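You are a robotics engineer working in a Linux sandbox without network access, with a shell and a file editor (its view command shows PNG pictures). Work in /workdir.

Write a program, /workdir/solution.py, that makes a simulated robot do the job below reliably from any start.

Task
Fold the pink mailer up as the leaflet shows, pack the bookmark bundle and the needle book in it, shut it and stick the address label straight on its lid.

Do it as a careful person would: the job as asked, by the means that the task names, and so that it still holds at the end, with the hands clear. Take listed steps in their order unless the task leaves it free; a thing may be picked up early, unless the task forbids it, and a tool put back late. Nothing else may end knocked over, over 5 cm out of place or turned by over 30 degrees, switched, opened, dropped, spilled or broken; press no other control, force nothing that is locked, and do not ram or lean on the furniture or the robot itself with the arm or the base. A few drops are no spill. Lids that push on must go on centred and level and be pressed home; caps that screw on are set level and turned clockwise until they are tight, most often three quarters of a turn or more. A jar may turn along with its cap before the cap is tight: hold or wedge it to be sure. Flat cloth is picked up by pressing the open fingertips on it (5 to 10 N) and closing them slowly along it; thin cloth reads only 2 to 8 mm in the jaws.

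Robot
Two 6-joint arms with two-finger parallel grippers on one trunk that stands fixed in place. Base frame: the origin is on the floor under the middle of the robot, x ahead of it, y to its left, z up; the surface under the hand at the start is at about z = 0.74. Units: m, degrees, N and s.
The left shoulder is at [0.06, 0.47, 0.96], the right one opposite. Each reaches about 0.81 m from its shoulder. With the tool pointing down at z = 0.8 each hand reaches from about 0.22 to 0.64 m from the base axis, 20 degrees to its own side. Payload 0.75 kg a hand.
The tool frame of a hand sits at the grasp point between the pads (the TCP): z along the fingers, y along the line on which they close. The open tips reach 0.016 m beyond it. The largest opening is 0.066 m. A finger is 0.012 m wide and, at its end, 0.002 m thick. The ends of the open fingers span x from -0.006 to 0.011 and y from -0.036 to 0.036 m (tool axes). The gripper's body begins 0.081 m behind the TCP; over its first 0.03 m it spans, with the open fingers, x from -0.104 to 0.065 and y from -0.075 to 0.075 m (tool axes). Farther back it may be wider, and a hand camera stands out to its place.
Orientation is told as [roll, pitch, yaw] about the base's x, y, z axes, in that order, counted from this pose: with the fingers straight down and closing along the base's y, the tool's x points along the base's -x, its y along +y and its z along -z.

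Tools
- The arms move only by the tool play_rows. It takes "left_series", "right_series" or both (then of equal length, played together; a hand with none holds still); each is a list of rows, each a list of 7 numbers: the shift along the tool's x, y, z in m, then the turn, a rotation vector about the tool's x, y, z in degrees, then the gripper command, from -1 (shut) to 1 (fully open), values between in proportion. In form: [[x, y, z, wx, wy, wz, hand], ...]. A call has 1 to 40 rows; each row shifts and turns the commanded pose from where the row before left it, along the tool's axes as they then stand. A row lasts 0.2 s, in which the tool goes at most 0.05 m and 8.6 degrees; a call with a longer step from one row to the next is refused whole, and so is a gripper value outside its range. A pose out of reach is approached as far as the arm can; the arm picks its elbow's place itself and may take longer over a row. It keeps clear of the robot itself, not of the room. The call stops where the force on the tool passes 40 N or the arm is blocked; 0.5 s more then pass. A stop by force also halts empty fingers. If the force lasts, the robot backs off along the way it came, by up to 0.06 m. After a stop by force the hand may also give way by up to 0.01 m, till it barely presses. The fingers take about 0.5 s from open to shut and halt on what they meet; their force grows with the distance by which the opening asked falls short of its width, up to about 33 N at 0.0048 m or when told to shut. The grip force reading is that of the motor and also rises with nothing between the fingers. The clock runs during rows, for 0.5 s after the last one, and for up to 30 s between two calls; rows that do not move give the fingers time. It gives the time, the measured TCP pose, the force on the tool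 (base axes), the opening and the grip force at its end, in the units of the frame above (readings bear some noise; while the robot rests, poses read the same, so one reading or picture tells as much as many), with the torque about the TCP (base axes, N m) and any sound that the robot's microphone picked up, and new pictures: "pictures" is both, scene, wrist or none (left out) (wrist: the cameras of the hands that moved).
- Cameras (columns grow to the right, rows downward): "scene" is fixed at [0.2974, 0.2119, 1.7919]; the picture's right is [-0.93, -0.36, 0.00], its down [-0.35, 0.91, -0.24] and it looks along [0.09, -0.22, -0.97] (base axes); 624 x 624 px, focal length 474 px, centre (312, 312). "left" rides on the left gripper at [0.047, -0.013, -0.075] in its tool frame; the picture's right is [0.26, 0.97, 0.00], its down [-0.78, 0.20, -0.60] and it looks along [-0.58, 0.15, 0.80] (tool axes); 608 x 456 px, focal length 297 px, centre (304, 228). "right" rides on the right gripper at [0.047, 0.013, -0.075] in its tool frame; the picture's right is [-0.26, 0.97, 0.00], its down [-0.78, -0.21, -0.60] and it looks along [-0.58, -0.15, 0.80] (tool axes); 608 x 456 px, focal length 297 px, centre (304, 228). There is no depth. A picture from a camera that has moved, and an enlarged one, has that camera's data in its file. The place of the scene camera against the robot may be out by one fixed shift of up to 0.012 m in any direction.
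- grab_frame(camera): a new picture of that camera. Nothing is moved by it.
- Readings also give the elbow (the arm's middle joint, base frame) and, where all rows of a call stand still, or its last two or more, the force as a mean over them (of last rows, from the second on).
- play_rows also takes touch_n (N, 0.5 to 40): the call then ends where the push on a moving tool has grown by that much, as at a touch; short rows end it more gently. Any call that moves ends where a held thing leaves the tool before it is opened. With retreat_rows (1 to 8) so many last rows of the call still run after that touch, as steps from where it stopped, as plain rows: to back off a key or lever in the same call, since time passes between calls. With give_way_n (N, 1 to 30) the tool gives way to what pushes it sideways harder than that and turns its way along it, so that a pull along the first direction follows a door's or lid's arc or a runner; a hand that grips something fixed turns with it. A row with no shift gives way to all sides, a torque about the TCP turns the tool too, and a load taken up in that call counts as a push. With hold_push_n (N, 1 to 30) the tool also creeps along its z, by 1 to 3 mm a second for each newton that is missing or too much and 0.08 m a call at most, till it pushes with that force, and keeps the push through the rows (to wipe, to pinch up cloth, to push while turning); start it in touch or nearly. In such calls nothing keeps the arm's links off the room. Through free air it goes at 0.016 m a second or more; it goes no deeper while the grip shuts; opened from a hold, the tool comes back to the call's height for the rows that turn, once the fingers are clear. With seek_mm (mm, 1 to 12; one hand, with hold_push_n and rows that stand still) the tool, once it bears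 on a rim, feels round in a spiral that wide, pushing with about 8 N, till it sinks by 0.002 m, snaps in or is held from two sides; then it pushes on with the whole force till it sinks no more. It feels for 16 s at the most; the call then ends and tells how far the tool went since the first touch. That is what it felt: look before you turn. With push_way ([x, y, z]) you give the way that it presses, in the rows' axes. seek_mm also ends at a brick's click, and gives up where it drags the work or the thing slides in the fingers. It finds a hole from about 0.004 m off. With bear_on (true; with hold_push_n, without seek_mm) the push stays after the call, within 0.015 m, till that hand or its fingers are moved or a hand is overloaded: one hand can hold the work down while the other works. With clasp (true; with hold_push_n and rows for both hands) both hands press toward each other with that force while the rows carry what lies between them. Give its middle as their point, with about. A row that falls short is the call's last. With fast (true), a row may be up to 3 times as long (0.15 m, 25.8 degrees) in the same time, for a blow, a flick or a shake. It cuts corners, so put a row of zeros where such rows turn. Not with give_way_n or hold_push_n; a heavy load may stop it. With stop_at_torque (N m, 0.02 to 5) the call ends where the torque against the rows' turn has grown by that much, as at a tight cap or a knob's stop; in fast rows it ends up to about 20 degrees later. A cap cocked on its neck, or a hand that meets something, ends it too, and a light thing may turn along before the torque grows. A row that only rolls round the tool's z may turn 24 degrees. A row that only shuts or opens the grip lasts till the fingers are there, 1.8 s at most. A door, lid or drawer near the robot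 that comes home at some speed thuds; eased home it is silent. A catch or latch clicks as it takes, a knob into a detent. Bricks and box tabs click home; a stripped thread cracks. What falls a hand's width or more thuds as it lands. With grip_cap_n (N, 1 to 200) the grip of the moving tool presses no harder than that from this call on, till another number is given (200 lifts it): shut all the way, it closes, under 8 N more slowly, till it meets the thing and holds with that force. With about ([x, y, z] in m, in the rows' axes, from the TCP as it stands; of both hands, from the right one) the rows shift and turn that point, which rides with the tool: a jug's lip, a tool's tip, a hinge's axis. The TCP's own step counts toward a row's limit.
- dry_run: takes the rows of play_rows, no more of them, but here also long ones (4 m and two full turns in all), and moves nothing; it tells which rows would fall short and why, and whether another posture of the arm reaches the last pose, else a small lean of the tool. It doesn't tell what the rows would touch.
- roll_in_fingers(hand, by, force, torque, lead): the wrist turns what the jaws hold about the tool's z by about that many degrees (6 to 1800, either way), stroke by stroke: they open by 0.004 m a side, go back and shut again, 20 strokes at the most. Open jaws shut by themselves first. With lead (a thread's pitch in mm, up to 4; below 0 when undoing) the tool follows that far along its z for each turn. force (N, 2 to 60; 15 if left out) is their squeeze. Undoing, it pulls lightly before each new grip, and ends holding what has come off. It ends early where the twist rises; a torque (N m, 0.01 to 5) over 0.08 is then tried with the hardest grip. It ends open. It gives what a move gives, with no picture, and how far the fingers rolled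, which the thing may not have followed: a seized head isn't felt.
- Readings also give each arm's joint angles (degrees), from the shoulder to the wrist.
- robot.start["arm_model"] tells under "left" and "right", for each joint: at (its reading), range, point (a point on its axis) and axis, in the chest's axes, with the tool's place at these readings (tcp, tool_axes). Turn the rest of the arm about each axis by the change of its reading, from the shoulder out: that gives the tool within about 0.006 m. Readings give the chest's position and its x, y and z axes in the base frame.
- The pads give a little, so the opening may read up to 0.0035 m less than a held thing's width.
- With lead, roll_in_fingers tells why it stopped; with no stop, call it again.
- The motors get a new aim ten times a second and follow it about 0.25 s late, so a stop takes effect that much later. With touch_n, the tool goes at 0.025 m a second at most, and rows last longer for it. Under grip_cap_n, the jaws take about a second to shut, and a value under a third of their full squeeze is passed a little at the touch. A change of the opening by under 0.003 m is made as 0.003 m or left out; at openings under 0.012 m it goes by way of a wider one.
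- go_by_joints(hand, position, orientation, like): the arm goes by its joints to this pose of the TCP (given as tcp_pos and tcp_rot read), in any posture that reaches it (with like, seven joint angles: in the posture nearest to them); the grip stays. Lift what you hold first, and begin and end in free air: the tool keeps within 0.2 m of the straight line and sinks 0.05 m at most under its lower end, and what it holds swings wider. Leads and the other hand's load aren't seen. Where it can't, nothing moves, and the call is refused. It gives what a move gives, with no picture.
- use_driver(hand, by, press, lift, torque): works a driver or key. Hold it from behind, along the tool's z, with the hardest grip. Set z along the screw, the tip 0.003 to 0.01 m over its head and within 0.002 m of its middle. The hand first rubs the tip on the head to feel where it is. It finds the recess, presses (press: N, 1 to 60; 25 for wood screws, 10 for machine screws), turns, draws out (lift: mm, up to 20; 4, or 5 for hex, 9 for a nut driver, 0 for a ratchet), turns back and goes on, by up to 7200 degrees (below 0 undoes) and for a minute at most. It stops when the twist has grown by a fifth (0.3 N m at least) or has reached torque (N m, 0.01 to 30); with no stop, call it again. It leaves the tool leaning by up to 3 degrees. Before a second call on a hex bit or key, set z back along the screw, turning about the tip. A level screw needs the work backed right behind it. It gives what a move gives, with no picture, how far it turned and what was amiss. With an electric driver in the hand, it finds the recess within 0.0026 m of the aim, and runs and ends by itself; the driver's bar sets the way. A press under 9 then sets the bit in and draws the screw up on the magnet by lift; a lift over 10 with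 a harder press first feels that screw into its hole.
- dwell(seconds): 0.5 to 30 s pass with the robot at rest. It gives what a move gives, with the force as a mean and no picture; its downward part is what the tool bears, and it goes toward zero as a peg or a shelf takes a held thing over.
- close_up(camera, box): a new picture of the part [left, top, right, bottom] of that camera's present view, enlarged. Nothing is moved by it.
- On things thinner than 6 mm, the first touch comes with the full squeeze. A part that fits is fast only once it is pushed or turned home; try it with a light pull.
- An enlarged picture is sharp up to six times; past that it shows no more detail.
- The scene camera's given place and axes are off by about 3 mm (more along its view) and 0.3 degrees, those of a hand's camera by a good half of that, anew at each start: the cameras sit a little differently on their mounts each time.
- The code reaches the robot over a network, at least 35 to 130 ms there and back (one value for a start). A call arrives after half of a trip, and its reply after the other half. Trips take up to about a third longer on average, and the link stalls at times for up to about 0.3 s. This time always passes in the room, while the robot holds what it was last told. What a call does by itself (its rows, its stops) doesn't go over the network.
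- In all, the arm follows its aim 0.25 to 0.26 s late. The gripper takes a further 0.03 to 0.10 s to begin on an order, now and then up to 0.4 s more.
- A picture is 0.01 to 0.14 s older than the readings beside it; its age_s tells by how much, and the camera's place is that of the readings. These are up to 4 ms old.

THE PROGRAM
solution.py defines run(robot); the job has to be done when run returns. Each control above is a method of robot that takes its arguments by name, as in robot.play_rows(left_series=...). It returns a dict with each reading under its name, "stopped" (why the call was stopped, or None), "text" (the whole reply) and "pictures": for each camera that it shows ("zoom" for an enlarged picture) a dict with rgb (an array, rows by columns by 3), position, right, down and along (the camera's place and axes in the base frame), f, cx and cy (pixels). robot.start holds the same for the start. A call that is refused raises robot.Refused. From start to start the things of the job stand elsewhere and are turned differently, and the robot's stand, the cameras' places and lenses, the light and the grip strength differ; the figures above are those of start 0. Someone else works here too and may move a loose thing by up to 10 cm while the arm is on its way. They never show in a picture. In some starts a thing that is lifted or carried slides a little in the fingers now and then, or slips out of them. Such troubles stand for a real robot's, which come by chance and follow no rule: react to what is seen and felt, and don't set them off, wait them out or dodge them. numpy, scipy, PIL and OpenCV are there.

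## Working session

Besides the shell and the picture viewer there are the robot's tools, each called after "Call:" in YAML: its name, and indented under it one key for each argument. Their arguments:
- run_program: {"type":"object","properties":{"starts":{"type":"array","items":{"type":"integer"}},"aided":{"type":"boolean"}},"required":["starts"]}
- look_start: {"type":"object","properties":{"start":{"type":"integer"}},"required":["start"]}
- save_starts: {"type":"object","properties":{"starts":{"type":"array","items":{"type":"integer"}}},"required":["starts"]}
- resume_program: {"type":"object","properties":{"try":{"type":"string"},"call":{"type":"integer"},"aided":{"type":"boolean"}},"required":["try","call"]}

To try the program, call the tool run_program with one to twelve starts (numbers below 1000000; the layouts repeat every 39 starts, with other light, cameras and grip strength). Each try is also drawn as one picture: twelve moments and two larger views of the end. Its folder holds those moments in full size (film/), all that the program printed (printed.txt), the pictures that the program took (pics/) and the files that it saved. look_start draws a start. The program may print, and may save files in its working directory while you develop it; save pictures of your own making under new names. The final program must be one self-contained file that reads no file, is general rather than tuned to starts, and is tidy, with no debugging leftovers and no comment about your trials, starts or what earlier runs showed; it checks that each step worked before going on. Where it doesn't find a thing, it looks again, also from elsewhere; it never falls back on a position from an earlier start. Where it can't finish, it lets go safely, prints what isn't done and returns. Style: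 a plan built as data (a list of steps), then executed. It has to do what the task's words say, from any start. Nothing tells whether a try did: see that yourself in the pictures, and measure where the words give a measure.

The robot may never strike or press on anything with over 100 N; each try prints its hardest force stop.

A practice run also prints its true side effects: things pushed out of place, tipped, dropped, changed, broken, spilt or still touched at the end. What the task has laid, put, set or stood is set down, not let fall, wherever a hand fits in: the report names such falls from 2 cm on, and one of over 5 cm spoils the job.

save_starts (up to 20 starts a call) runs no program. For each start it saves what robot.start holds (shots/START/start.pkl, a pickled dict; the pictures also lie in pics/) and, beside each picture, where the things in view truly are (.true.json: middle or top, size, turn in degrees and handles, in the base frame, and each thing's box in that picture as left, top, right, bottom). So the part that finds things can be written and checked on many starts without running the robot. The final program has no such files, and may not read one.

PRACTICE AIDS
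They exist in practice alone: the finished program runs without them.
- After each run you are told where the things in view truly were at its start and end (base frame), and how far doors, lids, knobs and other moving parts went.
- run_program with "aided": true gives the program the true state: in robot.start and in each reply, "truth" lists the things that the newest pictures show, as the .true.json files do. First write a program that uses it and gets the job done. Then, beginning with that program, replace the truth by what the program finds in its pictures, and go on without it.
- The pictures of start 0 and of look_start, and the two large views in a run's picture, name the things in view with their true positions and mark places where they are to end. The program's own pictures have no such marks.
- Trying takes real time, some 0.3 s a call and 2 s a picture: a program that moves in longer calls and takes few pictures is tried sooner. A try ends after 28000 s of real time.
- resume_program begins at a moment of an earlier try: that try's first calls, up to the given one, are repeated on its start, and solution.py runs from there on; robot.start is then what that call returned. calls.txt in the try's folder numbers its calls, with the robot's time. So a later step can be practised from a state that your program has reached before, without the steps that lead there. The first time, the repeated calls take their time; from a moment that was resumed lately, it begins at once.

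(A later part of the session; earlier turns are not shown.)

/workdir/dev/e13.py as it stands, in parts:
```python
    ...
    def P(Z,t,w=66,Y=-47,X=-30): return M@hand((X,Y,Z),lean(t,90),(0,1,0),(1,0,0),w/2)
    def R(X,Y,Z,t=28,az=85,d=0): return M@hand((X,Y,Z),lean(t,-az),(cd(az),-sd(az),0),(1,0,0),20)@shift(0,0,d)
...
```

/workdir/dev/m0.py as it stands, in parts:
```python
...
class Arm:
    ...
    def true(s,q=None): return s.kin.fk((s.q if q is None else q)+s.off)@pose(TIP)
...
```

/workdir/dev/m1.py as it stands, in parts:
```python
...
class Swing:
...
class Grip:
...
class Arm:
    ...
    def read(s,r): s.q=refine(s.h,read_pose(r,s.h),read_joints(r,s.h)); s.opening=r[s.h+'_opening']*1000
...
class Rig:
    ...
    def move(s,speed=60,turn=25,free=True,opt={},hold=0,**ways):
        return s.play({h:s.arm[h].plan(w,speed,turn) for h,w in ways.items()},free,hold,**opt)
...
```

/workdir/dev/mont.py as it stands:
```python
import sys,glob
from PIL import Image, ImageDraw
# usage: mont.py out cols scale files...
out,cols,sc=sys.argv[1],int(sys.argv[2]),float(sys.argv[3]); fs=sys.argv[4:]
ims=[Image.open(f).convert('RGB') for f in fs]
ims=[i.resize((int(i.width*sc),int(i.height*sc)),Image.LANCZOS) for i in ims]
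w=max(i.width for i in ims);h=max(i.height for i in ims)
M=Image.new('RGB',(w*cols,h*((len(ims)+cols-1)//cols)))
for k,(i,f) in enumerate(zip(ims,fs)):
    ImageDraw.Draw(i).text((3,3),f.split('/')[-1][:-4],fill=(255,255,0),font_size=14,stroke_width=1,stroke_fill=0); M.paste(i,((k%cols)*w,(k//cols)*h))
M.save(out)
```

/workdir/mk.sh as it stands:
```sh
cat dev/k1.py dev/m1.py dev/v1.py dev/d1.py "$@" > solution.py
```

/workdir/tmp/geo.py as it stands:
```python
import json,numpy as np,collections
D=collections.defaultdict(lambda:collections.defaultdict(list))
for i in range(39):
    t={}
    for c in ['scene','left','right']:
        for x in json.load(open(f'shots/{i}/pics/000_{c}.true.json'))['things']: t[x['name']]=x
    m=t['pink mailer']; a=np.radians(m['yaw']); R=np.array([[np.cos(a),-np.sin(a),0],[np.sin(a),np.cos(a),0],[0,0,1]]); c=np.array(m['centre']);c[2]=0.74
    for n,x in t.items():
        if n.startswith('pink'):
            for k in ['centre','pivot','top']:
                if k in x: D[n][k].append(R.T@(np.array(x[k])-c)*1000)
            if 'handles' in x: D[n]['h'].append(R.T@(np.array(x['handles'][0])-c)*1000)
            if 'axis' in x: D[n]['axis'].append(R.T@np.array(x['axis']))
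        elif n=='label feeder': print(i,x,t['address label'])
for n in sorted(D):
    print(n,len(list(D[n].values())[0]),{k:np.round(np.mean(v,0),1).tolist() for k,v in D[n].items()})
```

```bash
cd /workdir && cat dev/v1.py dev/d1.py dev/e13.py dev/geo.py dev/fake.py
```

```text
# ---------------------------------------------------------------- the mailer
TABLE=740; THICK=2.8
def mirrored(half): return half+[(-x,y) for x,y in half[::-1]]
EAR=[(87.4,54.5),(130.5,54.5),(134.6,58.8),(134.6,92.3),(109.5,106.7),(87.4,108.2)]
# name: parent, point on the crease, way from the crease into the panel, outline
PANELS={'base':(None,None,None,mirrored([(90.8,-51.5),(90.8,51.5)])),
 'front':('base',(0,-51.5),(0,-1),mirrored([(0.01,-99.3),(5.5,-100.8),(9.5,-104.8),(11,-110.3),(88,-110.3),(88,-51.5)])),
 'back':('base',(0,51.5),(0,1),mirrored([(88,51.5),(88,110.5)])),
 'lid':('back',(0,110.5),(0,1),mirrored([(80,110.5),(80,209.9)])),
 'tuck':('lid',(0,209.9),(0,1),mirrored([(74.8,209.9),(74.8,241),(73,248.8),(68.2,255.8),(61.2,260.3),(53,262)]))}
for side,sg in(('R',1),('L',-1)):
    for name,parent,x,poly in[('front ear','front',87.4,[(x,-y) for x,y in EAR[::-1]]),('back ear','back',87.4,EAR),
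      ('outer','base',90.8,[(90.8,-53),(149.8,-53),(149.8,53),(90.8,53)]),('top',side+' outer',149.8,[(149.8,-48.7),(156.6,-48.7),(156.6,48.7),(149.8,48.7)]),
      ('inner',side+' top',156.6,[(156.6,-48.4),(213.3,-45.6),(213.3,-10),(216.2,-8),(216.2,8),(213.3,10),(213.3,45.6),(156.6,48.4)]),
      ('wing','lid',79.5,[(79.5,112),(86.5,113.7),(94.7,117),(102.7,122.2),(112.7,131.6),(120.6,141.6),(129.1,155),(129.1,185.5),(79.5,203)])]:
        PANELS[side+' '+name]=(parent,(sg*x,0),(sg,0),[(sg*a,b) for a,b in poly][::sg])
def folded(name,folds):
    """takes points of the flat blank to where they are with these crease angles"""
    parent,p,d,_=PANELS[name]
    if parent is None: return np.eye(4)
    C=shift(*p,THICK/2)
    return folded(parent,folds)@C@pose(R=rv(folds.get(name,0)*np.array([d[1],-d[0],0])))@inv(C)
HALF=[(0,-99.3),(5.5,-100.8),(9.5,-104.8),(11,-110.3),(88,-110.3),(88,-108.2),(109.5,-106.7),(134.6,-92.3),(134.6,-58.8),(130.5,-54.5),(130.5,-53),(150.3,-53),(150.3,-48.7),(213.3,-45.6),(213.3,-10),(216.2,-8),(216.2,8),(213.3,10),(213.3,45.6),(150.3,48.7),(150.3,53),(130.5,53),(130.5,54.5),(134.6,58.8),(134.6,92.3),(109.5,106.7),(88,108.2),(88,110.8),(86.5,113.7),(94.7,117),(102.7,122.2),(112.7,131.6),(120.6,141.6),(129.1,155),(129.1,185.5),(80,203),(80,210),(74.8,210),(74.8,241),(73,248.8),(68.2,255.8),(61.2,260.3),(53,262)]
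OUT=np.array(mirrored(HALF)[:-1]); SLOT=np.array([(82,-10.7),(82,10.7),(86.3,10.7),(86.3,-10.7)])
def cam_pose(c): return pose(np.array(c['position'])*1000,ortho(np.c_[c['right'],c['down'],c['along']]))
def project(c,T,P):
    d=(P-T[:3,3])@T[:3,:3]; return d[...,:2]/np.maximum(d[...,2:],1)*c['f']+[c['cx']-.5,c['cy']-.5]
def samples(poly,step=1):
    P=[];D=[]; poly=np.array(poly,float)
    for a,b in zip(poly,np.roll(poly,-1,0)):
        l=np.linalg.norm(b-a); n=max(1,int(l/step)); t=(np.arange(n)+.5)/n
        P.append(a+np.outer(t,b-a)); D.append(np.tile((b-a)/l,(n,1)))
    return np.vstack(P),np.vstack(D)
def edge_points(rgb):
    im=cv2.GaussianBlur(rgb.astype('f4'),(0,0),1.0); F=im[...,0]-im[...,1]; S=im.sum(2)+30; H=F/S
    gx=cv2.Sobel(F,cv2.CV_32F,1,0)/8; gy=cv2.Sobel(F,cv2.CV_32F,0,1)/8; g=np.hypot(gx,gy)
    v,u=np.nonzero(g>6); n=-np.c_[gx[v,u],gy[v,u]]/g[v,u][:,None]; p=np.c_[u,v].astype(float)
    get=lambda I,q: map_coordinates(I,[q[:,1],q[:,0]],order=1,mode='nearest')
    a,b,c=get(g,p-n),g[v,u],get(g,p+n); k=(b>=a)&(b>c)
    p=p+n*(0.5*(a-c)/np.minimum(a-2*b+c,-1e-6))[:,None]
    k&=(get(H,p-3*n)>0.04)&(get(H,p+3.5*n)<-0.04)&(get(S,p-3*n)>250)
    return p[k],n[k]
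def fit_flat(c,T0,M):
    p,n=edge_points(c['rgb'])
    P,D=map(np.vstack,zip(*[samples(x) for x in (OUT,SLOT,(SLOT*[-1,1])[::-1])]))
    P=at(M,np.c_[P,0*P[:,0]+2.6]); D=np.c_[D,0*D[:,0]]@M[:3,:3].T
    x=np.zeros(6); mk=lambda x:T0@twist(x)
    for s in [25,25,20,15,10,8,6,4,3,2,1.5,1,1,.7,.7,.7]:
        T=mk(x); u=project(c,T,P); t=project(c,T,P+.1*D)-u; t/=np.linalg.norm(t,axis=1)[:,None]+1e-12; N=np.c_[-t[:,1],t[:,0]]
        W=3*s+4
        d,j=cKDTree(np.c_[u,N*W]).query(np.c_[p,n*W])
        res=lambda x:((project(c,mk(x),P[j])-p)*N[j]).sum(1)
        r=res(x); w=1/(1+(r/s)**2)**2*(d<4*s+3)
        J=np.stack([(res(x+1e-3*e)-r)/1e-3 for e in np.eye(6)],1)
        pr=np.diag(1/np.array([10]*3+[4]*3)**2)*(5*s)**2
        x=x-np.linalg.solve(J.T@(w[:,None]*J)+pr,J.T@(w*r)+pr@x)
    return mk(x),w.mean(),np.linalg.inv(J.T@(w[:,None]*J)+1e-6*np.eye(6))
# ---------------------------------------------------------------- dev helpers
NAMES={'front':'front wall','back':'back wall','lid':'lid','tuck':'tuck flap'}
for s_,n_ in(('R','right'),('L','left')):
    for a_,b_ in(('front ear','front ear'),('back ear','back ear'),('outer','outer wall'),('top','wall top'),('inner','inner wall'),('wing','lid wing')): NAMES[s_+' '+a_]=n_+' '+b_
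def mailer_truth(tr):
    m={x['name']:x for x in tr}['pink mailer']; return shift(m['centre'][0]*1000,m['centre'][1]*1000,TABLE)@Rz(m['yaw'])
def calibrate(rig,M):
    if FAKE: return M
    views=[]
    for (X,Y,Z,tilt,yaw,pit) in [(130,20,120,10,0,0),(110,-30,110,35,10,25),(120,60,130,25,70,10),(140,0,100,20,-35,20)]:
        r=rig.move(**{h:[Swing(pose(at(M,(-sg*X,Y,Z)),(Rx(-sg*tilt)@Ry(pit)@Rz(-sg*yaw))[:3,:3]@DOWN))] for h,sg in zip(HANDS,(1,-1))},hold=3,opt=dict(pictures='wrist'))
        for h in HANDS:
            c=r['pictures'][h]; T,w,cov=fit_flat(c,cam_pose(c),M)
            if w>.4: views.append((h,rig.arm[h].q.copy(),inv(read_pose(r,h))@cam_pose(c),T,cov))
            else: print('bad view',h,w)
    def err(x,v):
        h,q,C,T,cov=v; y=x[:12] if h=='left' else x[12:24]
        D=inv(fk(h,q+y[:6])@C@twist(y[6:]))@M@shift(x[24],x[25],0)@Rz(x[26])@inv(M)@T
        return np.r_[D[:3,3],logR(D[:3,:3])]
    W=[np.linalg.cholesky(np.linalg.inv(v[4]+np.diag([.5]*3+[.09]*3)**2)).T for v in views]
    sig=np.r_[np.tile([.4,.4,.5,1,1,4,1.5,1.5,1.5,.17,.17,.17],2),.5,.5,.35]
    x=least_squares(lambda x:np.r_[np.concatenate([w@err(x,v) for w,v in zip(W,views)]),x/sig],np.zeros(27),x_scale=sig).x
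    for h,y in zip(HANDS,(x[:12],x[12:24])): rig.arm[h].off=y[:6]; rig.arm[h].mount=twist(y[6:])
    return M@shift(x[24],x[25],0)@Rz(x[26])
def snap(rig,M,name,c=(0,20,30),w=150):
    if FAKE: return
    cam=rig.scene; p=at(M,c); T=cam_pose(cam); u=project(cam,T,p); k=w*cam['f']/at(inv(T),p)[2]
    r=rig.call('close_up',camera='scene',box=[int(np.clip(v,0,624)) for v in (u[0]-k,u[1]-k,u[0]+k,u[1]+k)])
    cv2.imwrite(f's{rig.n:03d}_{name}.png',r['pictures']['zoom']['rgb'][...,::-1])
def angles(rig,*names):
    if FAKE: return ''
    t={}
    for cam in('scene','left','right'):
        rig.call('grab_frame',camera=cam); t.update({x['name']:x for x in rig.truth})
        if names and all('pink mailer '+NAMES[n] in t for n in names): break
    rig.true={n:t['pink mailer '+v]['now'] for n,v in NAMES.items() if 'pink mailer '+v in t}; m=t.get('pink mailer',{})
    if m: rig.trueM=mailer_truth([m])
    ab=lambda n:''.join(w[0] for w in n.split()).upper() if ' ' in n else n
    return ' '.join(f"{ab(n)}={v:.0f}" for n,v in rig.true.items() if (n in names if names else abs(v)>1.5))+(f" @{(np.array(m['centre'])*1000).round().astype(int)}{m['yaw']:.0f}" if m else '')
def mark(rig,name,**k):
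    if FAKE: return
    pickle.dump(dict(rig={n:v for n,v in rig.__dict__.items() if n not in('robot','arm','last')},arm={h:a.__dict__ for h,a in rig.arm.items()},**k),open(name+'.pkl','wb')); print('mark',name,rig.n)
def resume(robot,path):
    d=pickle.load(open('/workdir/runs/'+path+'.pkl','rb'))
    rig=Rig.__new__(Rig); rig.__dict__.update(d['rig']); rig.robot=robot; rig.last=robot.start; rig.arm={}
    for h in HANDS: a=rig.arm[h]=Arm.__new__(Arm); a.__dict__.update(d['arm'][h])
    return rig,d
def run(robot):
    rig=Rig(robot); M=rig.M=calibrate(rig,mailer_truth(robot.start['truth'])); A=lambda:angles(rig,'front'); rig.folds={}
    def P(Z,t,w=66,Y=-47,X=-30): return M@hand((X,Y,Z),lean(t,90),(0,1,0),(1,0,0),w/2)
    def R(X,Y,Z,t=28,az=85,d=0): return M@hand((X,Y,Z),lean(t,-az),(cd(az),-sd(az),0),(1,0,0),20)@shift(0,0,d)
    rig.move(left=[Swing(P(100,0)),P(30,-2)],right=[Grip(40),Swing(R(300,-60,140),-1)])
    rig.move(left=[P(10,-2)],speed=40); rig.settle('left')
    rig.move(left=[P(2.6,-2),Push(0,0,-27)],speed=20,free=False); rig.held={'left':63}
    rig.move(left=[Grip(0,9)],free=False,opt=dict(grip_cap_n=14)); a=rig.arm['left']; w=a.opening; Y=-47-(66-w)/2
    a.qd=a.solve(P(2.6,-2,w,Y),a.qd); o=[]
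    for t in range(8,33,4):
        rig.folds['front']=t+3
        rig.move(left=[P(2.6,t,w,Y)],speed=20,turn=15,free=False); o.append(A()[6:8]+f':{a.opening:.1f}')
        if a.opening<w-5: break
    rig.held={}; rig.folds['front']=10
    L=lambda z:M@hand((35,20,z),lean(35,160),(1,0,0),(0,1,0))
    rig.move(left=[Grip(66),Push(0,0,0),P(60,t),Grip(0),Swing(L(50)),L(8)],free=False,opt=dict(grip_cap_n=200)); rig.settle('left')
    rig.move(left=[L(3),Push(0,0,-25)],speed=20,free=False); print(w,*o,A()); mark(rig,'pried',M=M)
    rig.move(right=[R(45,-116,30),R(45,-116,4)],speed=100); rig.settle('right')
    edge=lambda a:(-51.5-58.8*cd(a)-1.4*sd(a),1.4+58.8*sd(a)-1.4*cd(a))
    arc=lambda a:R(45,*edge(a),28-max(a-50,0)*.3,85,np.interp(a,[10,40],[8,12]))
    a0=10
    for top in (10,20,35,50,70,90):
        rig.folds['front']=top
        rig.move(right=[arc(a) for a in np.linspace(a0,top,4)],speed=40,free=False); x=A(); a0=top; F=M[:3,:3].T@rig.arm['right'].force()
        print(top,x,F.round(1),(M[:3,:3].T@rig.arm['left'].force()).round(1),rig.last['right_contact_force'],rig.last['right_ft_torque'])
    snap(rig,M,'top',(30,-50,20),120); mark(rig,'up',M=M)
    rig.move(right=[arc(a) for a in np.linspace(a0,30,4)],speed=40,free=False); print(A())
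def box_pts(x,y,z,step=8):
    g=[np.linspace(a,b,max(2,int(abs(b-a)/step)+1)) for a,b in (x,y,z)]; P=np.array(np.meshgrid(*g)).reshape(3,-1).T
    return P[np.any([(P[:,i]==g[i][0])|(P[:,i]==g[i][-1]) for i in range(3)],0)]
def cyl_pts(r,z0,z1,step=12):
    a=np.arange(0,360,30); return np.array([(r*cd(t),r*sd(t),z) for z in np.arange(z0,z1+1,step) for t in a])
def finger_pts():
    P=[]
    for d in np.r_[0:20:2,20:89:4]:
        y0=np.interp(d,[0,25,75,88],[0,1,6,6]); y1=np.interp(d,[0,53,70,88],[2.2,24,26,26]); x0=np.interp(d,[0,75,88],[-5.8,-32,-32]); x1=np.interp(d,[0,55,70,88],[5.8,16,26,26])
        P.append(box_pts((x0,x1),(y0,y1),(-d,-d),3 if d<20 else 6) if d==0 else np.array([(x,y,-d) for x in np.linspace(x0,x1,5) for y in (y0,y1)]+[(x,y,-d) for x in (x0,x1) for y in np.linspace(y0,y1,4)[1:-1]]))
    return np.vstack(P)
FP=finger_pts()
BODY={'rail':box_pts((-32,20),(-77,77),(-117,-88)),'cam':box_pts((20,62),(-30,30),(-108,-83)),'D405':np.vstack([box_pts((-122,-60),(-27,27),(-155,-110)),box_pts((-60,-30),(-20,20),(-135,-110))]),'wrist':cyl_pts(33,-235,-117)-[2.5,0,0]}
def hand_pts(h,q,w):
    L=links(h,q); T=L[5]@TIP; w=max(w,0)/2; o={}
    for n,s in(('-',-1),('+',1)):
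        P=(FP+[0,w,0])*[1,s,1]; k=P[:,2]>-11; o['tip'+n]=at(T,P[k]); o['fing'+n]=at(T,P[~k])
    for n,P in BODY.items(): o[n]=at(T,P)
    o['fore']=at(L[3],cyl_pts(30,-300,10,20))
    return o
def poly_sd(poly,P):
    poly=np.array(poly,float); a=poly; b=np.roll(poly,-1,0); e=b-a; w=P[:,None]-a
    t=np.clip((w*e).sum(2)/(e*e).sum(1),0,1); d=np.linalg.norm(w-t[...,None]*e,axis=2).min(1)
    c=((a[:,1]>P[:,None,1])!=(b[:,1]>P[:,None,1]))&(w[...,0]<e[:,0]*w[...,1]/np.where(e[:,1]==0,1e-9,e[:,1]))
    return np.where(c.sum(1)%2==1,-d,d)
def panel_dist(name,T,P):
    Q=at(inv(T),P); z=np.abs(Q[:,2]-THICK/2)-THICK/2; k=z<20
    if not k.any(): return 20
    d=poly_sd(PANELS[name][3],Q[k,:2]); z=z[k]; out=np.where((d>0)|(z>0),np.hypot(np.maximum(d,0),np.maximum(z,0)),np.maximum(d,z)).min()
    s=Q[k,2][(d<0)&(z<12)]-THICK/2
    if len(s) and s.min()<0<s.max(): out=min(out,max(d[z<5].min() if (z<5).any() else -3,-min(-s.min(),s.max())-1.4))
    return out
def box_dist(T,half,P):
    d=np.abs(at(inv(T),P))-half; return (np.linalg.norm(np.maximum(d,0),axis=1)+np.minimum(d.max(1),0)).min()
def clearances(state,M,folds,things={},hands=HANDS):
    """state: hand -> (q,width). returns {(what,what):distance}"""
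    pts={h:hand_pts(h,*state[h]) for h in state}; o={}
    Ts={n:M@folded(n,folds) for n in PANELS} if M is not None else {}
    for h in hands:
        for n,P in pts[h].items():
            key=h[0]+'.'+n; o[key,'table']=P[:,2].min()-TABLE
            o[key,'robot']=box_dist(shift(-140,0,825),np.array([300,700,35]),P)
            for t,(T,half) in things.items(): o[key,t]=box_dist(T,half,P)
            for p,T in Ts.items(): o[key,p]=panel_dist(p,T,P)
    if len(state)==2:
        names=list(pts['right']); B=np.vstack(list(pts['right'].values())); lab=np.repeat(range(len(names)),[len(p) for p in pts['right'].values()]); tree=cKDTree(B)
        for n,P in pts['left'].items():
            d,j=tree.query(P); o['l.'+n,'r.'+names[lab[j[d.argmin()]]]]=d.min()-5
    return o
def things_of(truth):
    o={}
    for t in truth:
        c=np.array(t.get('centre',t.get('top',[0,0,0])))*1000; T=shift(c[0],c[1],TABLE)@Rz(t.get('yaw',0))
        if t['name']=='address label': o['feeder']=(T@shift(0,36,38),np.array([60,71,38]))
        if t['name']=='white order tray': o['tray']=(T@shift(0,0,10),np.array([85,115,11]))
    return o
"""offline stand-in: python3 dev/fake.py START [-v] (runs solution.py; checks reach, joints, clearances)"""
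import sys,json,glob,pickle,numpy as np
G={}; exec(open('solution.py').read(),G); exec(open('dev/geo.py').read(),G); globals().update({k:v for k,v in G.items() if k[0]!='_'})
def truth_of(n):
    t={}
    for f in glob.glob(f'shots/{n%39}/pics/*.true.json'):
        d=json.load(open(f)); t.update({x['name']:x for x in (d if isinstance(d,list) else d['things'])})
    return list(t.values())
class Fake:
    def __init__(s,n,verbose=True):
        s.start=pickle.load(open(f'shots/{n%39}/start.pkl','rb')); s.start['truth']=truth_of(n); s.things=things_of(s.start['truth'])
        s.r=dict(s.start); s.rows=0; s.folds={}; s.M=None; s.verbose=verbose; s.log=[]
    def watch(s,rig,steps):
        s.rig=rig; o=[]; worst={}; new=dict(getattr(rig,'folds',{})); M=getattr(rig,'M',None); n=len(next(iter(steps.values())))
        for i in sorted(set(list(range(0,n,2))+[n-1])):
            t=(i+1)/n; st={h:((steps[h][i][0],steps[h][i][1]) if h in steps else (rig.arm[h].qd,rig.arm[h].width)) for h in HANDS}
            st={h:(q,w if w>0 or not hasattr(rig,'held') else rig.held.get(h,0)) for h,(q,w) in st.items()}
            f={k:s.folds.get(k,0)*(1-t)+v*t for k,v in new.items()}
            for k,d in clearances(st,between(s.M,M,t) if s.M is not None else M,f,s.things).items(): worst[k]=min(worst.get(k,99),d)
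        s.folds=new; s.M=M; s.rows+=n
        for h,p in steps.items():
            Q=np.array([x[0] for x in p]); m=np.abs(Q[:,4]).min(); o.append(h[0]+(f' SING{m:.0f}' if m<12 else '')+(str(Q[-1].round().astype(int)) if '-q' in sys.argv else ''))
        lim=lambda k:-3.5 if 'tip' in k[0] and not k[1].startswith('r.') else 1 if 'fing' in k[0] and not k[1].startswith('r.') else 15 if k[1]=='robot' or k[1].startswith('r.') else 5
        bad={k:d for k,d in worst.items() if d<lim(k)}; tag=getattr(rig,'tag','') or 'line%d'%next(f.lineno for f in __import__('inspect').stack() if f.function not in('watch','play','move','settle'))
        s.log.append((tag,bad))
        if s.verbose and (bad or '-v' in sys.argv or 'SING' in ''.join(o)): print('  ',tag,n,*o,*[f'{a}/{b}:{d:.0f}' for (a,b),d in bad.items()])
    def play_rows(s,**k):
        for h in HANDS:
            if h+'_series' in k:
                a=s.rig.arm[h]; T=fk(h,a.qd); sg=-1 if h=='left' else 1
                s.r[h+'_tcp_pos']=T[:3,3]/1000; s.r[h+'_tcp_rot']=Rotation.from_matrix(T[:3,:3]@DOWN).as_euler('xyz',degrees=True)
                s.r[h+'_joint angles']=np.insert(a.qd*[sg,1,1,sg,1,sg],2,0); s.r[h+'_opening']=max(a.width,getattr(s.rig,'held',{}).get(h,0))/1000
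        return dict(s.r,text='',stopped=None)
    def dwell(s,**k): return dict(s.r,text='',stopped=None)
G['FAKE']=True
if __name__=='__main__':
    G['print']=lambda *a,**k:None
    f=Fake(int(sys.argv[1])); G['run'](f); print('rows',f.rows)
```

View /workdir/start0/pics/000_scene.png

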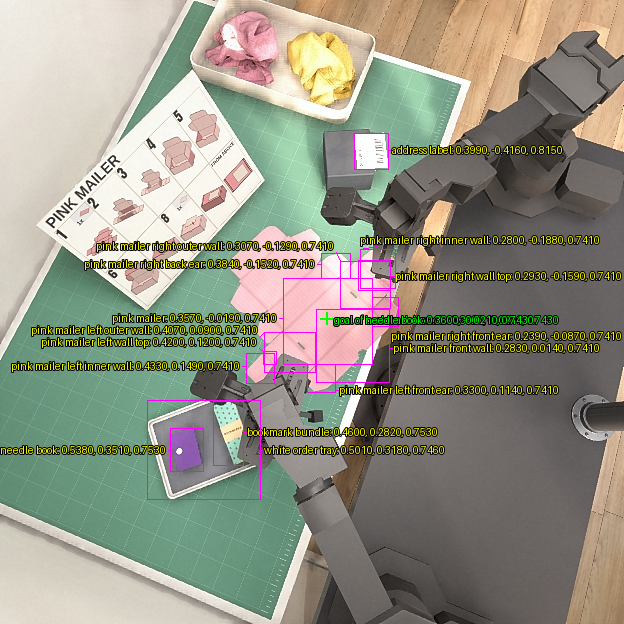

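```bash
cd /workdir && ls tmp pics runs | head -80; python3 - <<'E'
import json
d=json.load(open('shots/24/pics/000_scene.true.json'))
d=d if isinstance(d,list) else d['things']
for x in d: print({k:v for k,v in x.items() if k not in('box',)}) if 'mailer ' not in x['name'] or 'front wall' in x['name'] else None
E
```

```text
pics:

runs:
003_start2
004_start24
005_start24
006_start14
007_start14
007_start16
007_start31
008_start26
009_start24
010_start31
011_start24
012_start24
013_start24
014_start24
015_start24
016_start24
017_start24
018_start24
019_start24
020_start24
021_start24
022_start24
023_start24
024_start63
025_start24

tmp:
a.png
b.png
cal.py
cal2.py
fr.py
g.py
geo.py
lay.py
leaf.png
m0.png
m18.png
m27.png
m36.png
m9.png
mall.png
ortho.npy
ortho.py
st.py
z.py
{'name': 'pink mailer', 'centre': [0.38, 0.101, 0.741], 'size': [0.181, 0.103, 0.003], 'yaw': -79.0, 'tilt': 0, 'foot_top_z': [0.74, 0.743]}
{'name': 'bookmark bundle', 'centre': [0.538, 0.422, 0.753], 'size': [0.132, 0.046, 0.016], 'yaw': -84.0, 'tilt': 0, 'foot_top_z': [0.745, 0.761]}
{'name': 'needle book', 'centre': [0.433, 0.414, 0.753], 'size': [0.076, 0.052, 0.016], 'yaw': -90.0, 'tilt': 0, 'foot_top_z': [0.745, 0.761]}
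{'name': 'address label', 'centre': [0.429, -0.276, 0.815], 'size': [0.09, 0.07, 0.0], 'yaw': -107.0, 'tilt': 0, 'foot_top_z': [0.815, 0.816]}
{'name': 'pink mailer front wall', 'centre': [0.301, 0.086, 0.741], 'moves': 'turns', 'axis': [-0.19, 0.98, 0.0], 'pivot': [0.329, 0.091, 0.741], 'now': 0.0, 'shut_open': [90.0, 0.0]}
{'name': 'white order tray', 'centre': [0.483, 0.418, 0.746], 'size': [0.17, 0.23, 0.013], 'yaw': -86.0, 'tilt': 0, 'foot_top_z': [0.74, 0.753]}
```

View /workdir/tmp/leaf.png

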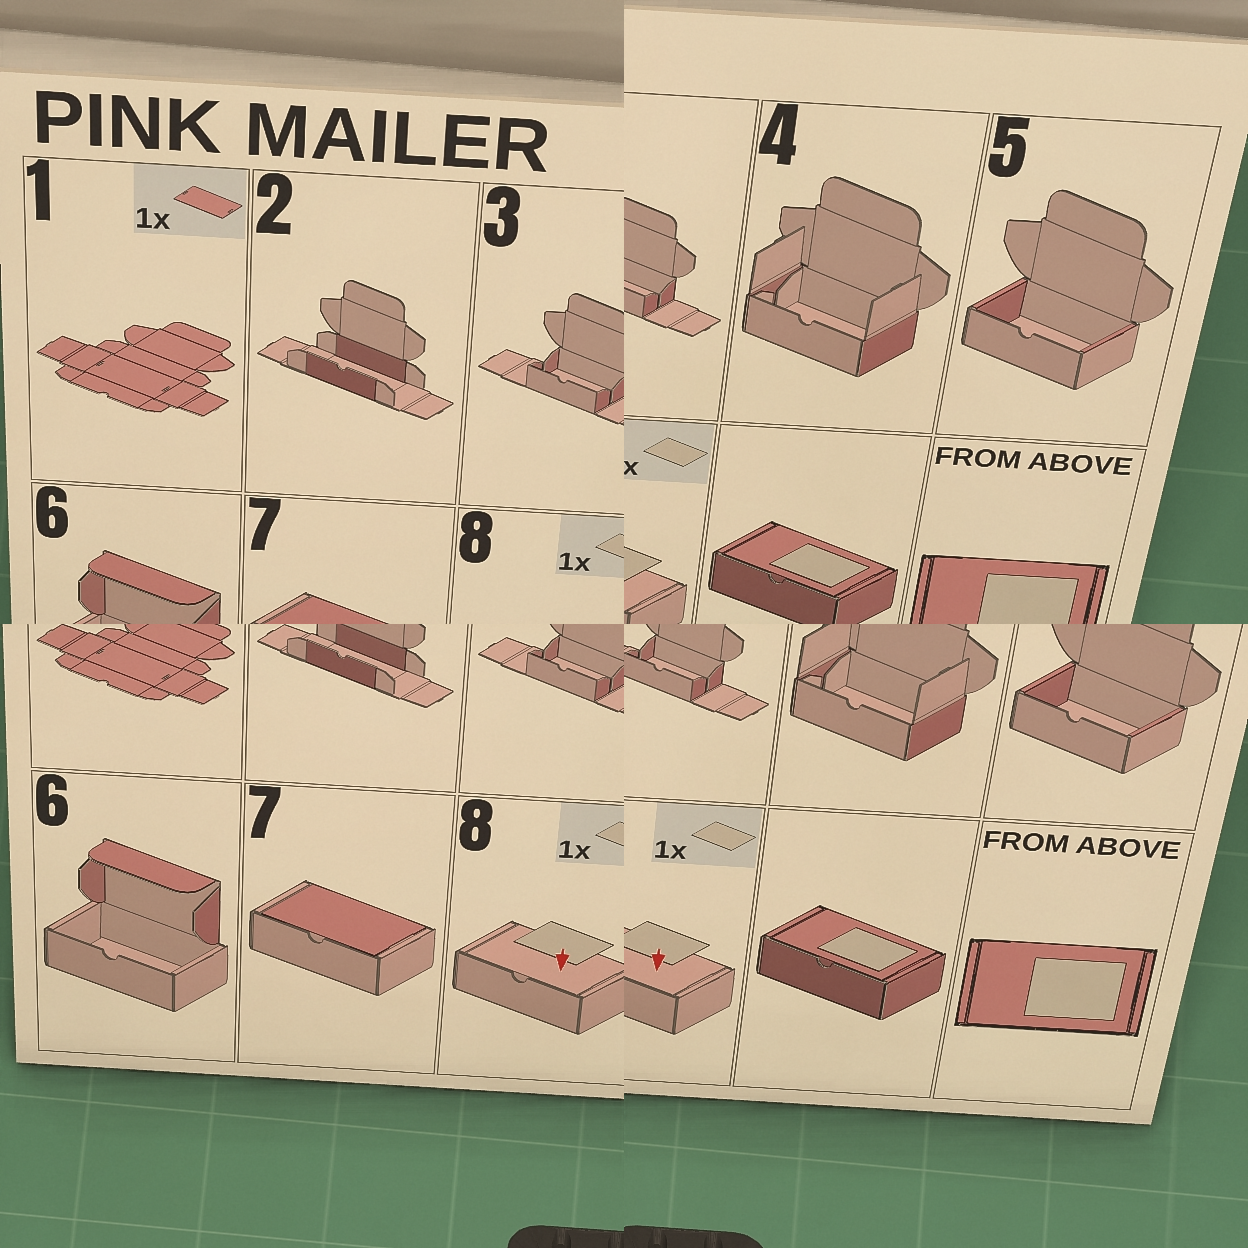

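```bash
cd /workdir && python3 - <<'E'
s=open('dev/e13.py').read()
s=s.replace("rig.move(left=[Swing(P(100,0)),P(30,-2)],right=[Grip(40),Swing(R(300,-60,140),-1)])","rig.move(right=[Grip(40),Swing(R(330,-40,140),-1)]); rig.move(left=[Swing(P(100,0)),P(30,-2)])")
open('dev/e13.py','w').write(s)
E
sh mk.sh dev/e13.py; python3 dev/fake.py 24
```

```text
   line274 31 r SING0
   line287 18 r r.rail/robot:8
   line287 2 r r.rail/robot:8
   line293 5 r r.rail/robot:13
   line293 4 r r.fing-/front:0
   line293 4 r r.fing-/front:-0
   line293 4 r r.fing-/front:-0 l.cam/r.fing+:11
   line293 4 r r.tip-/front:-4 r.fing-/front:-0 l.cam/r.fing+:8
   line296 10 r r.tip-/front:-4 r.fing-/front:-0 l.cam/r.fing+:8
rows 180
```

Call:
run_program:
  starts: [24]
  aided: true

```text
start 24: the program ran to its end; ended at 68 s after 39 calls; force stops 0; side effects: order box is still touched; picture: runs/026_start24/film.png
truly, at the start (base frame, m): pink mailer middle [0.38, 0.101, 0.741], turned -79.0 degrees; bookmark bundle middle [0.538, 0.422, 0.753], turned -84.0 degrees; pink mailer inside top [0.384, 0.102, 0.743], turned -79.0 degrees; needle book middle [0.433, 0.414, 0.753], turned -90.0 degrees; address label middle [0.429, -0.276, 0.815], turned -107.0 degrees; pink mailer right front ear middle [0.322, -0.022, 0.741], turned to -0.0 degrees (shut 90.0, open 0.0); pink mailer right outer wall middle [0.402, -0.017, 0.741], turned to -0.0 degrees (shut 90.0, open 0.0); pink mailer front wall middle [0.301, 0.086, 0.741], turned to 0.0 degrees (shut 90.0, open 0.0); pink mailer right wall top middle [0.409, -0.05, 0.741], turned to -0.0 degrees (shut 90.0, open 0.0); pink mailer right inner wall middle [0.414, -0.081, 0.741], turned to -0.0 degrees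 (shut 90.0, open 0.0); white order tray middle [0.483, 0.418, 0.746], turned -86.0 degrees; pink mailer left lid wing middle [0.519, 0.23, 0.741], turned to 0.0 degrees (shut 90.0, open 0.0); pink mailer left back ear middle [0.437, 0.224, 0.741], turned to 0.0 degrees (shut 90.0, open 0.0); pink mailer left inner wall middle [0.345, 0.283, 0.741], turned to -0.0 degrees (shut 90.0, open 0.0); pink mailer right back ear middle [0.479, 0.008, 0.741], turned to 0.0 degrees (shut 90.0, open 0.0); pink mailer left wall top middle [0.351, 0.252, 0.741], turned to -0.0 degrees (shut 90.0, open 0.0)
truly, at the end (base frame, m): pink mailer middle [0.383, 0.1, 0.741], turned -79.0 degrees; bookmark bundle middle [0.538, 0.422, 0.753], turned -84.0 degrees; pink mailer inside top [0.387, 0.101, 0.743], turned -79.0 degrees; needle book middle [0.433, 0.414, 0.753], turned -90.0 degrees; address label middle [0.429, -0.276, 0.815], turned -107.0 degrees; pink mailer front wall middle [0.309, 0.086, 0.758], turned to 34.5 degrees (shut 90.0, open 0.0); pink mailer back wall middle [0.463, 0.115, 0.742], turned to 0.1 degrees (shut 90.0, open 0.0); pink mailer right front ear middle [0.33, -0.022, 0.757], turned to 0.0 degrees (shut 90.0, open 0.0); pink mailer right outer wall middle [0.405, -0.019, 0.742], turned to 0.3 degrees (shut 90.0, open 0.0); pink mailer right back ear middle [0.482, 0.007, 0.742], turned to 0.0 degrees (shut 90.0, open 0.0); pink mailer right wall top middle [0.411, -0.051, 0.742], turned to -0.0 degrees (shut 90.0, open 0.0); pink mailer lid middle [0.541, 0.13, 0.742], turned to 0.0 degrees (shut 90.0, open 0.0); pink mailer left back ear middle [0.441, 0.223, 0.742], turned to 0.0 degrees (shut 90.0, open 0.0); pink mailer left outer wall middle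 [0.361, 0.218, 0.742], turned to 0.5 degrees (shut 90.0, open 0.0); pink mailer left front ear middle [0.289, 0.194, 0.757], turned to 0.0 degrees (shut 90.0, open 0.0); pink mailer right lid wing middle [0.56, 0.03, 0.742], turned to 0.0 degrees (shut 90.0, open 0.0)
truly, parts that move: pink mailer right front ear turns from 90 (shut) to 0 (open) degrees: -0 at the start, -0 to -0 on the way, 0 at the end; pink mailer right outer wall turns from 90 (shut) to 0 (open) degrees: -0 at the start, -0 to 0.5 on the way, 0.3 at the end; pink mailer front wall turns from 90 (shut) to 0 (open) degrees: 0 at the start, 0 to 72.1 on the way, 34.5 at the end; pink mailer right wall top turns from 90 (shut) to 0 (open) degrees: -0 at the start, -0 to -0 on the way, -0 at the end; pink mailer right inner wall turns from 90 (shut) to 0 (open) degrees: -0 at the start, -0 to -0 on the way, -0 at the end; pink mailer left lid wing turns from 90 (shut) to 0 (open) degrees: 0 at the start, 0 to 0 on the way, 0 at the end; pink mailer left back ear turns from 90 (shut) to 0 (open) degrees: 0 at the start, 0 to 0 on the way, 0 at the end; pink mailer left inner wall turns from 90 (shut) to 0 (open) degrees: -0 at the start, -0 to -0 on the way, -0 at the end
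63.3 11:63.0 15:62.6 19:62.3 4 :44.4 front=4 @[383  99 741]-79
mark pried 22
10 front=5 @[383  99 741]-79 [ 0.7 -0.2  1.5] [ -6.2  -2.4 -27.8] [-3.9, -12.2, 3.0] [0.24, 0.02, 0.18]
20 front=7 @[383  99 741]-79 [ 1.2  0.5 12.2] [ -6.2  -2.4 -27.8] [-0.1, 0.1, -7.7] [0.31, -0.05, 0.19]
35 front=15 @[383 100 741]-79 [ 0.3  4.5 18.6] [ -6.   -2.3 -27.9] [-2.6, -2.0, -9.9] [0.2, -0.02, 0.25]
50 front=22 @[383 100 741]-79 [ 0.9  8.  12.5] [ -6.   -2.3 -27.9] [-4.9, -0.7, -11.3] [0.23, -0.03, 0.22]
70 front=50 @[383 100 741]-79 [2.8 7.6 4.5] [ -5.3  -2.3 -28.1] [-10.2, -16.5, 0.7] [0.26, -0.08, 0.12]
90 front=72 @[383 100 741]-79 [3. 7. 3.] [ -6.2  -2.6 -28.2] [-12.1, -19.7, 0.9] [0.2, -0.14, 0.1]
mark up 37
front=34 @[383 100 741]-79
```

```bash
cd /workdir && ls runs/026_start24 runs/026_start24/film runs/026_start24/pics | head -60
```

```text
runs/026_start24:
calls.txt
film
film.png
pics
pried.pkl
printed.txt
s037_top.png
solution.py
up.pkl

runs/026_start24/film:
00_0s.png
01_13s.png
02_25s.png
03_35s.png
04_38s.png
05_41s.png
06_52s.png
07_58s.png
08_61s.png
09_63s.png
10_66s.png
11_68s.png

runs/026_start24/pics:
000_left.json
000_left.png
000_right.json
000_right.png
000_scene.json
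000_scene.png
001_left.json
001_left.png
001_right.json
001_right.png
002_left.json
002_left.png
002_right.json
002_right.png
004_left.json
004_left.png
004_right.json
004_right.png
005_left.json
005_left.png
005_right.json
005_right.png
017_scene.json
017_scene.png
019_scene.json
019_scene.png
021_scene.json
021_scene.png
023_scene.json
023_scene.png
028_scene.json
028_scene.png
033_scene.json
033_scene.png
```

View /workdir/runs/026_start24/s037_top.png

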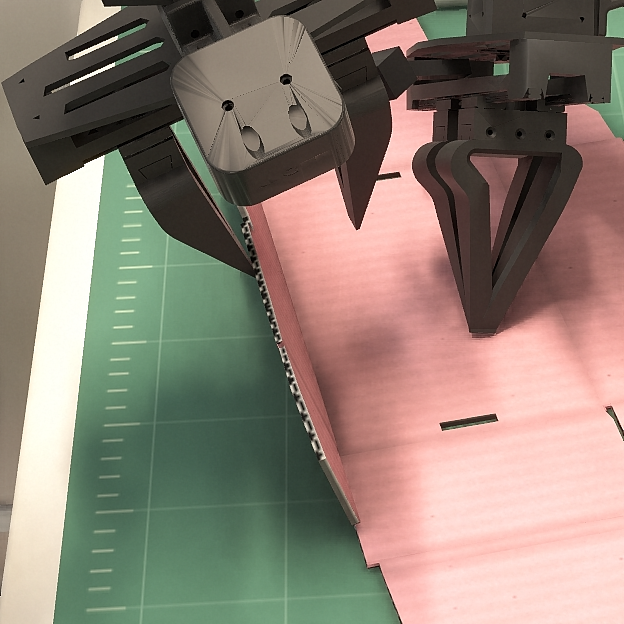

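```bash
cd /workdir && cat tmp/ortho.py | head -30; python3 - <<'E'
import json,glob,numpy as np
rows=[]
for n in range(39):
    t={}
    for f in glob.glob(f'shots/{n}/pics/*.true.json'):
        d=json.load(open(f)); t.update({x['name']:x for x in (d if isinstance(d,list) else d['things'])})
    g=lambda k:(int(t[k]['centre'][0]*1000),int(t[k]['centre'][1]*1000),int(t[k]['yaw'])) if k in t else None
    rows.append((n,g('pink mailer'),g('white order tray'),g('address label')))
for r in sorted(rows,key=lambda r:r[1][0]): print(*r)
E
```

```text
import sys; sys.path.insert(0,'dev')
from k0 import *
import cv2
L=pickle.load(open('runs/006_start14/log.pkl','rb'))
Z=[l['r']['pictures']['zoom'] for l in L if l['tag']=='zoom']
t={x['name']:x for x in L[0]['r']['truth']}
print(t['pink mailer'])
def ortho(cam,M,xs,ys,z=0.0026):
    X,Y=np.meshgrid(xs,ys); P=np.stack([X,Y,0*X+z,0*X+1],-1)@M.T
    d=P[...,:3]-cam['position']; w=d@cam['along']
    u=d@cam['right']/w*cam['f']+cam['cx']-.5; v=d@cam['down']/w*cam['f']+cam['cy']-.5
    im=cv2.remap(cam['rgb'],u.astype('f4'),v.astype('f4'),cv2.INTER_CUBIC)
    return im,(u>2)&(v>2)&(u<621)&(v<621)
def mosaic(M,xs,ys):
    out,_=ortho(Z[0],M,xs,ys)
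    for c in Z[1:]:
        im,m=ortho(c,M,xs,ys); out[m]=im[m]
    return out
def pink(im):
    im=im.astype('f4'); return np.clip((im[...,0]-im[...,1]+20)/70,0,1)
xs=np.arange(-230,230.01,0.25)/1000; ys=np.arange(275,-125.01,-0.25)/1000
from scipy.optimize import minimize
def Mof(p): return pose([0.363,-0.047,0.74],rv([0,0,np.radians(-75)]))@pose([p[0]/1000,p[1]/1000,0],rv([0,0,np.radians(p[2]/3)]))
def cost(p):
    a=pink(mosaic(Mof([p[0],0,p[1]]),xs[::4],ys[::4])); return np.abs(a-a[:,::-1]).sum()
r=minimize(cost,[0,0],method='Nelder-Mead',options=dict(initial_simplex=[[0,0],[3,0],[0,2]],xatol=.02,fatol=1)); print(r.x)
a=pink(mosaic(Mof([r.x[0],0,r.x[1]]),xs,ys))
sub=(1-a)[(np.abs(ys)<.03)][:,(np.abs(np.abs(xs)-.083)<.006)]; yy=ys[np.abs(ys)<.03]; dy=(sub.sum(1)*yy).sum()/sub.sum()*1000; print(dy)
im=mosaic(Mof([r.x[0],dy,r.x[1]]),xs,ys)
np.save('tmp/ortho.npy',im)
36 (238, 94, -64) (429, 375, 84) (313, -281, -83)
33 (240, 45, -88) None (315, -334, -58)
22 (256, 65, -74) None (336, -269, -75)
21 (258, -22, -116) None (310, -371, -88)
28 (258, -25, -109) (324, 408, -165) (339, -346, -101)
25 (267, 12, -87) (394, 337, -139) (307, -376, -118)
19 (271, 55, -99) (345, 385, -8) (337, -350, -98)
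23 (277, -27, -113) None (319, -408, -83)
37 (285, -29, -83) None (387, -335, -108)
2 (287, -28, -96) None (384, -386, -76)
29 (287, 121, -108) None (331, -293, -100)
12 (293, -63, -110) None (386, -423, -77)
11 (300, -16, -98) None (370, -407, -89)
35 (302, 72, -119) (353, 428, 140) (365, -264, -77)
10 (313, 62, -68) (479, 414, 23) (365, -323, -80)
26 (316, -56, -108) None (366, -324, -91)
34 (318, 169, -65) (388, 482, -116) (359, -224, -106)
30 (319, 105, -94) None (345, -236, -110)
27 (321, 7, -106) None (382, -319, -66)
1 (324, 1, -99) None (363, -390, -95)
5 (324, -48, -97) (483, 297, 3) (393, -399, -56)
9 (325, -47, -73) None (373, -362, -91)
13 (332, -12, -103) (509, 362, 93) (378, -301, -90)
6 (338, 9, -82) (357, 346, -176) (356, -395, -91)
7 (341, -89, -82) None (412, -387, -97)
4 (344, -38, -114) None (412, -400, -98)
3 (345, -40, -106) None (432, -420, -82)
38 (347, 43, -109) (426, 443, -48) (400, -295, -89)
15 (355, 21, -85) None (392, -383, -79)
0 (357, -19, -114) (501, 318, 132) (399, -416, -65)
32 (362, 46, -95) (402, 452, -22) (393, -313, -56)
14 (363, -47, -75) (416, 339, 111) (379, -325, -86)
20 (366, 15, -72) None (368, -289, -74)
17 (367, 27, -118) (388, 377, 175) (378, -294, -82)
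16 (374, -1, -63) (507, 284, 84) (418, -375, -106)
31 (379, 10, -90) None (383, -269, -84)
24 (380, 101, -79) (483, 418, -86) (429, -276, -107)
8 (382, -66, -112) None (440, -378, -112)
18 (384, -12, -114) (529, 356, -116) (388, -380, -71)
```

```bash
cd /workdir && python3 dev/mont.py tmp/a.png 2 1 shots/33/pics/000_scene.png shots/36/pics/000_scene.png shots/21/pics/000_scene.png shots/24/pics/000_scene.png
```

```text
(no output)
```

View /workdir/tmp/a.png

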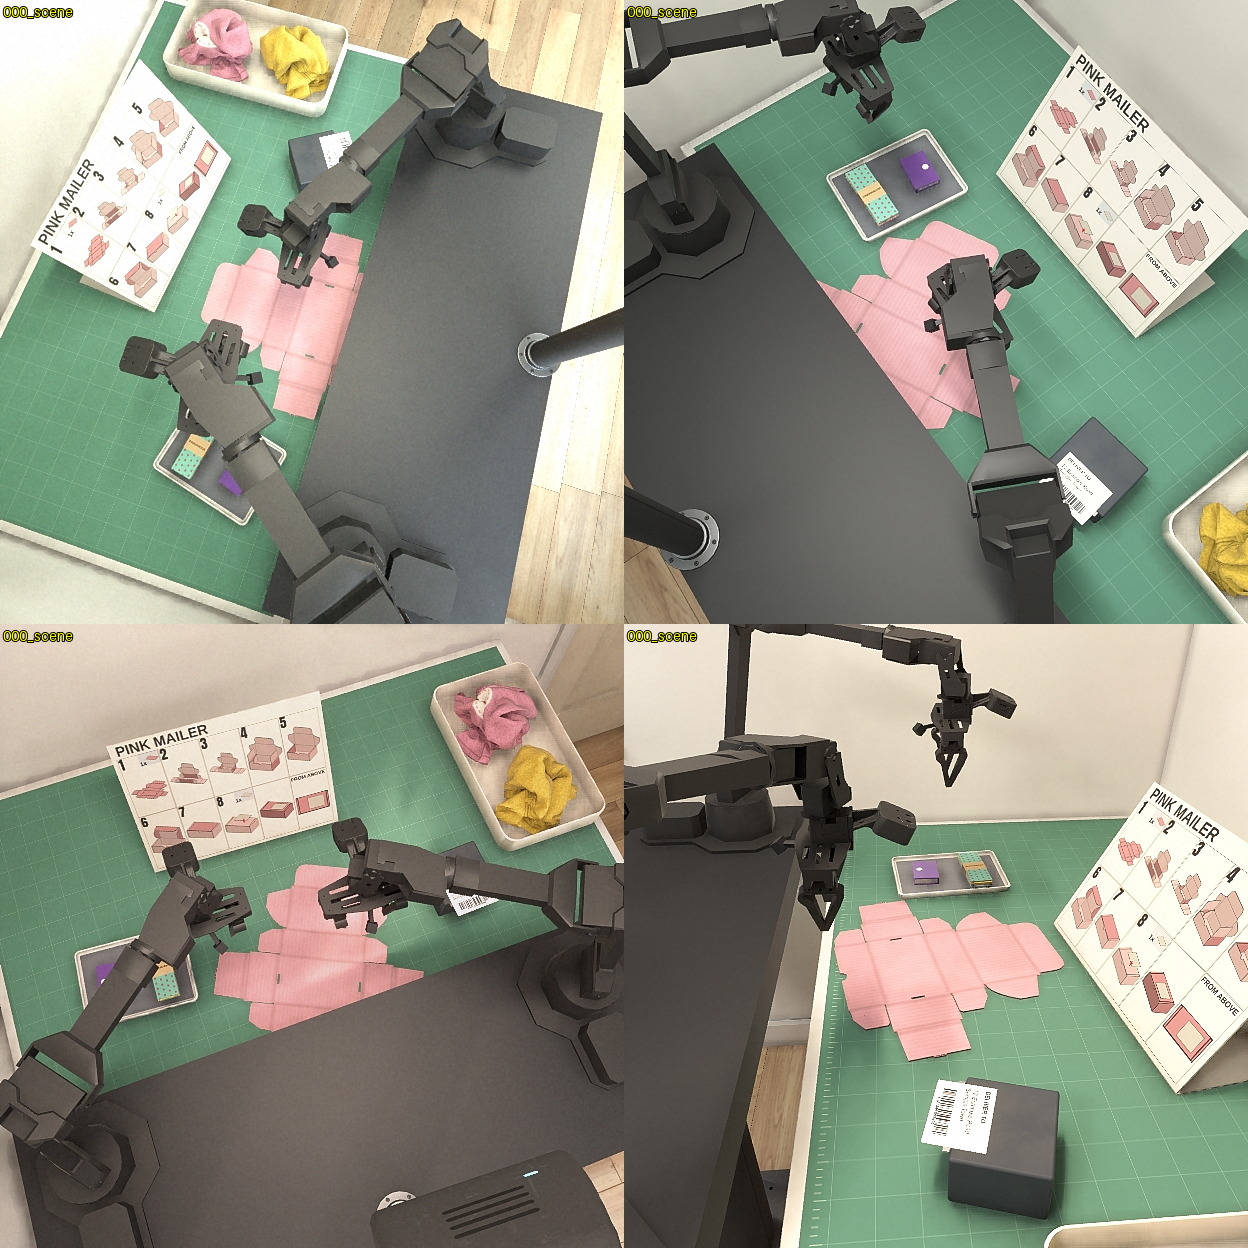

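```bash
cd /workdir && python3 - <<'E'
import pickle,numpy as np
for n,BL,BR,TL in[(33,(154,311),(231,159),(31,244)),(36,(373,174),(513,336),(452,46)),(21,(155,246),(339,196),(107,122)),(24,(430,302),(554,469),(530,158)),(0,(139,309),(265,181),(37,225))]:
    c=pickle.load(open(f'shots/{n}/start.pkl','rb'))['pictures']['scene']; o=np.array(c['position'])*1000
    ray=lambda p:np.array(c['along'])+np.array(c['right'])*(p[0]-c['cx'])/c['f']+np.array(c['down'])*(p[1]-c['cy'])/c['f']
    on=lambda p:o+ray(p)*(742-o[2])/ray(p)[2]
    a,b=on(BL),on(BR); u=(b-a)/np.linalg.norm(b-a); t=o+ray(TL)*((a-o)@u)/(ray(TL)@u); d=t-a
    print(n,a.round(),b.round(),np.linalg.norm(b-a).round(),d.round(),np.linalg.norm(d).round(),np.degrees(np.arctan2(d[2],np.hypot(d[0],d[1]))).round(),o.round())
E
```

```text
33 [600. 133. 742.] [ 567. -282.  742.] 417.0 [152. -12. 254.] 296.0 59.0 [ 179.  278. 1785.]
36 [593. 280. 742.] [ 586. -138.  742.] 418.0 [143.  -2. 263.] 299.0 61.0 [-2.000e+00 -3.340e+02  2.027e+03]
21 [627. 228. 742.] [ 602. -192.  742.] 421.0 [139.  -8. 268.] 302.0 63.0 [ -56.  114. 2098.]
24 [655. 203. 742.] [ 720. -204.  742.] 411.0 [146.  23. 263.] 301.0 61.0 [ 358. -719. 1361.]
0 [761. 108. 742.] [ 615. -293.  742.] 427.0 [160. -58. 212.] 272.0 51.0 [ 297.  212. 1792.]
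```

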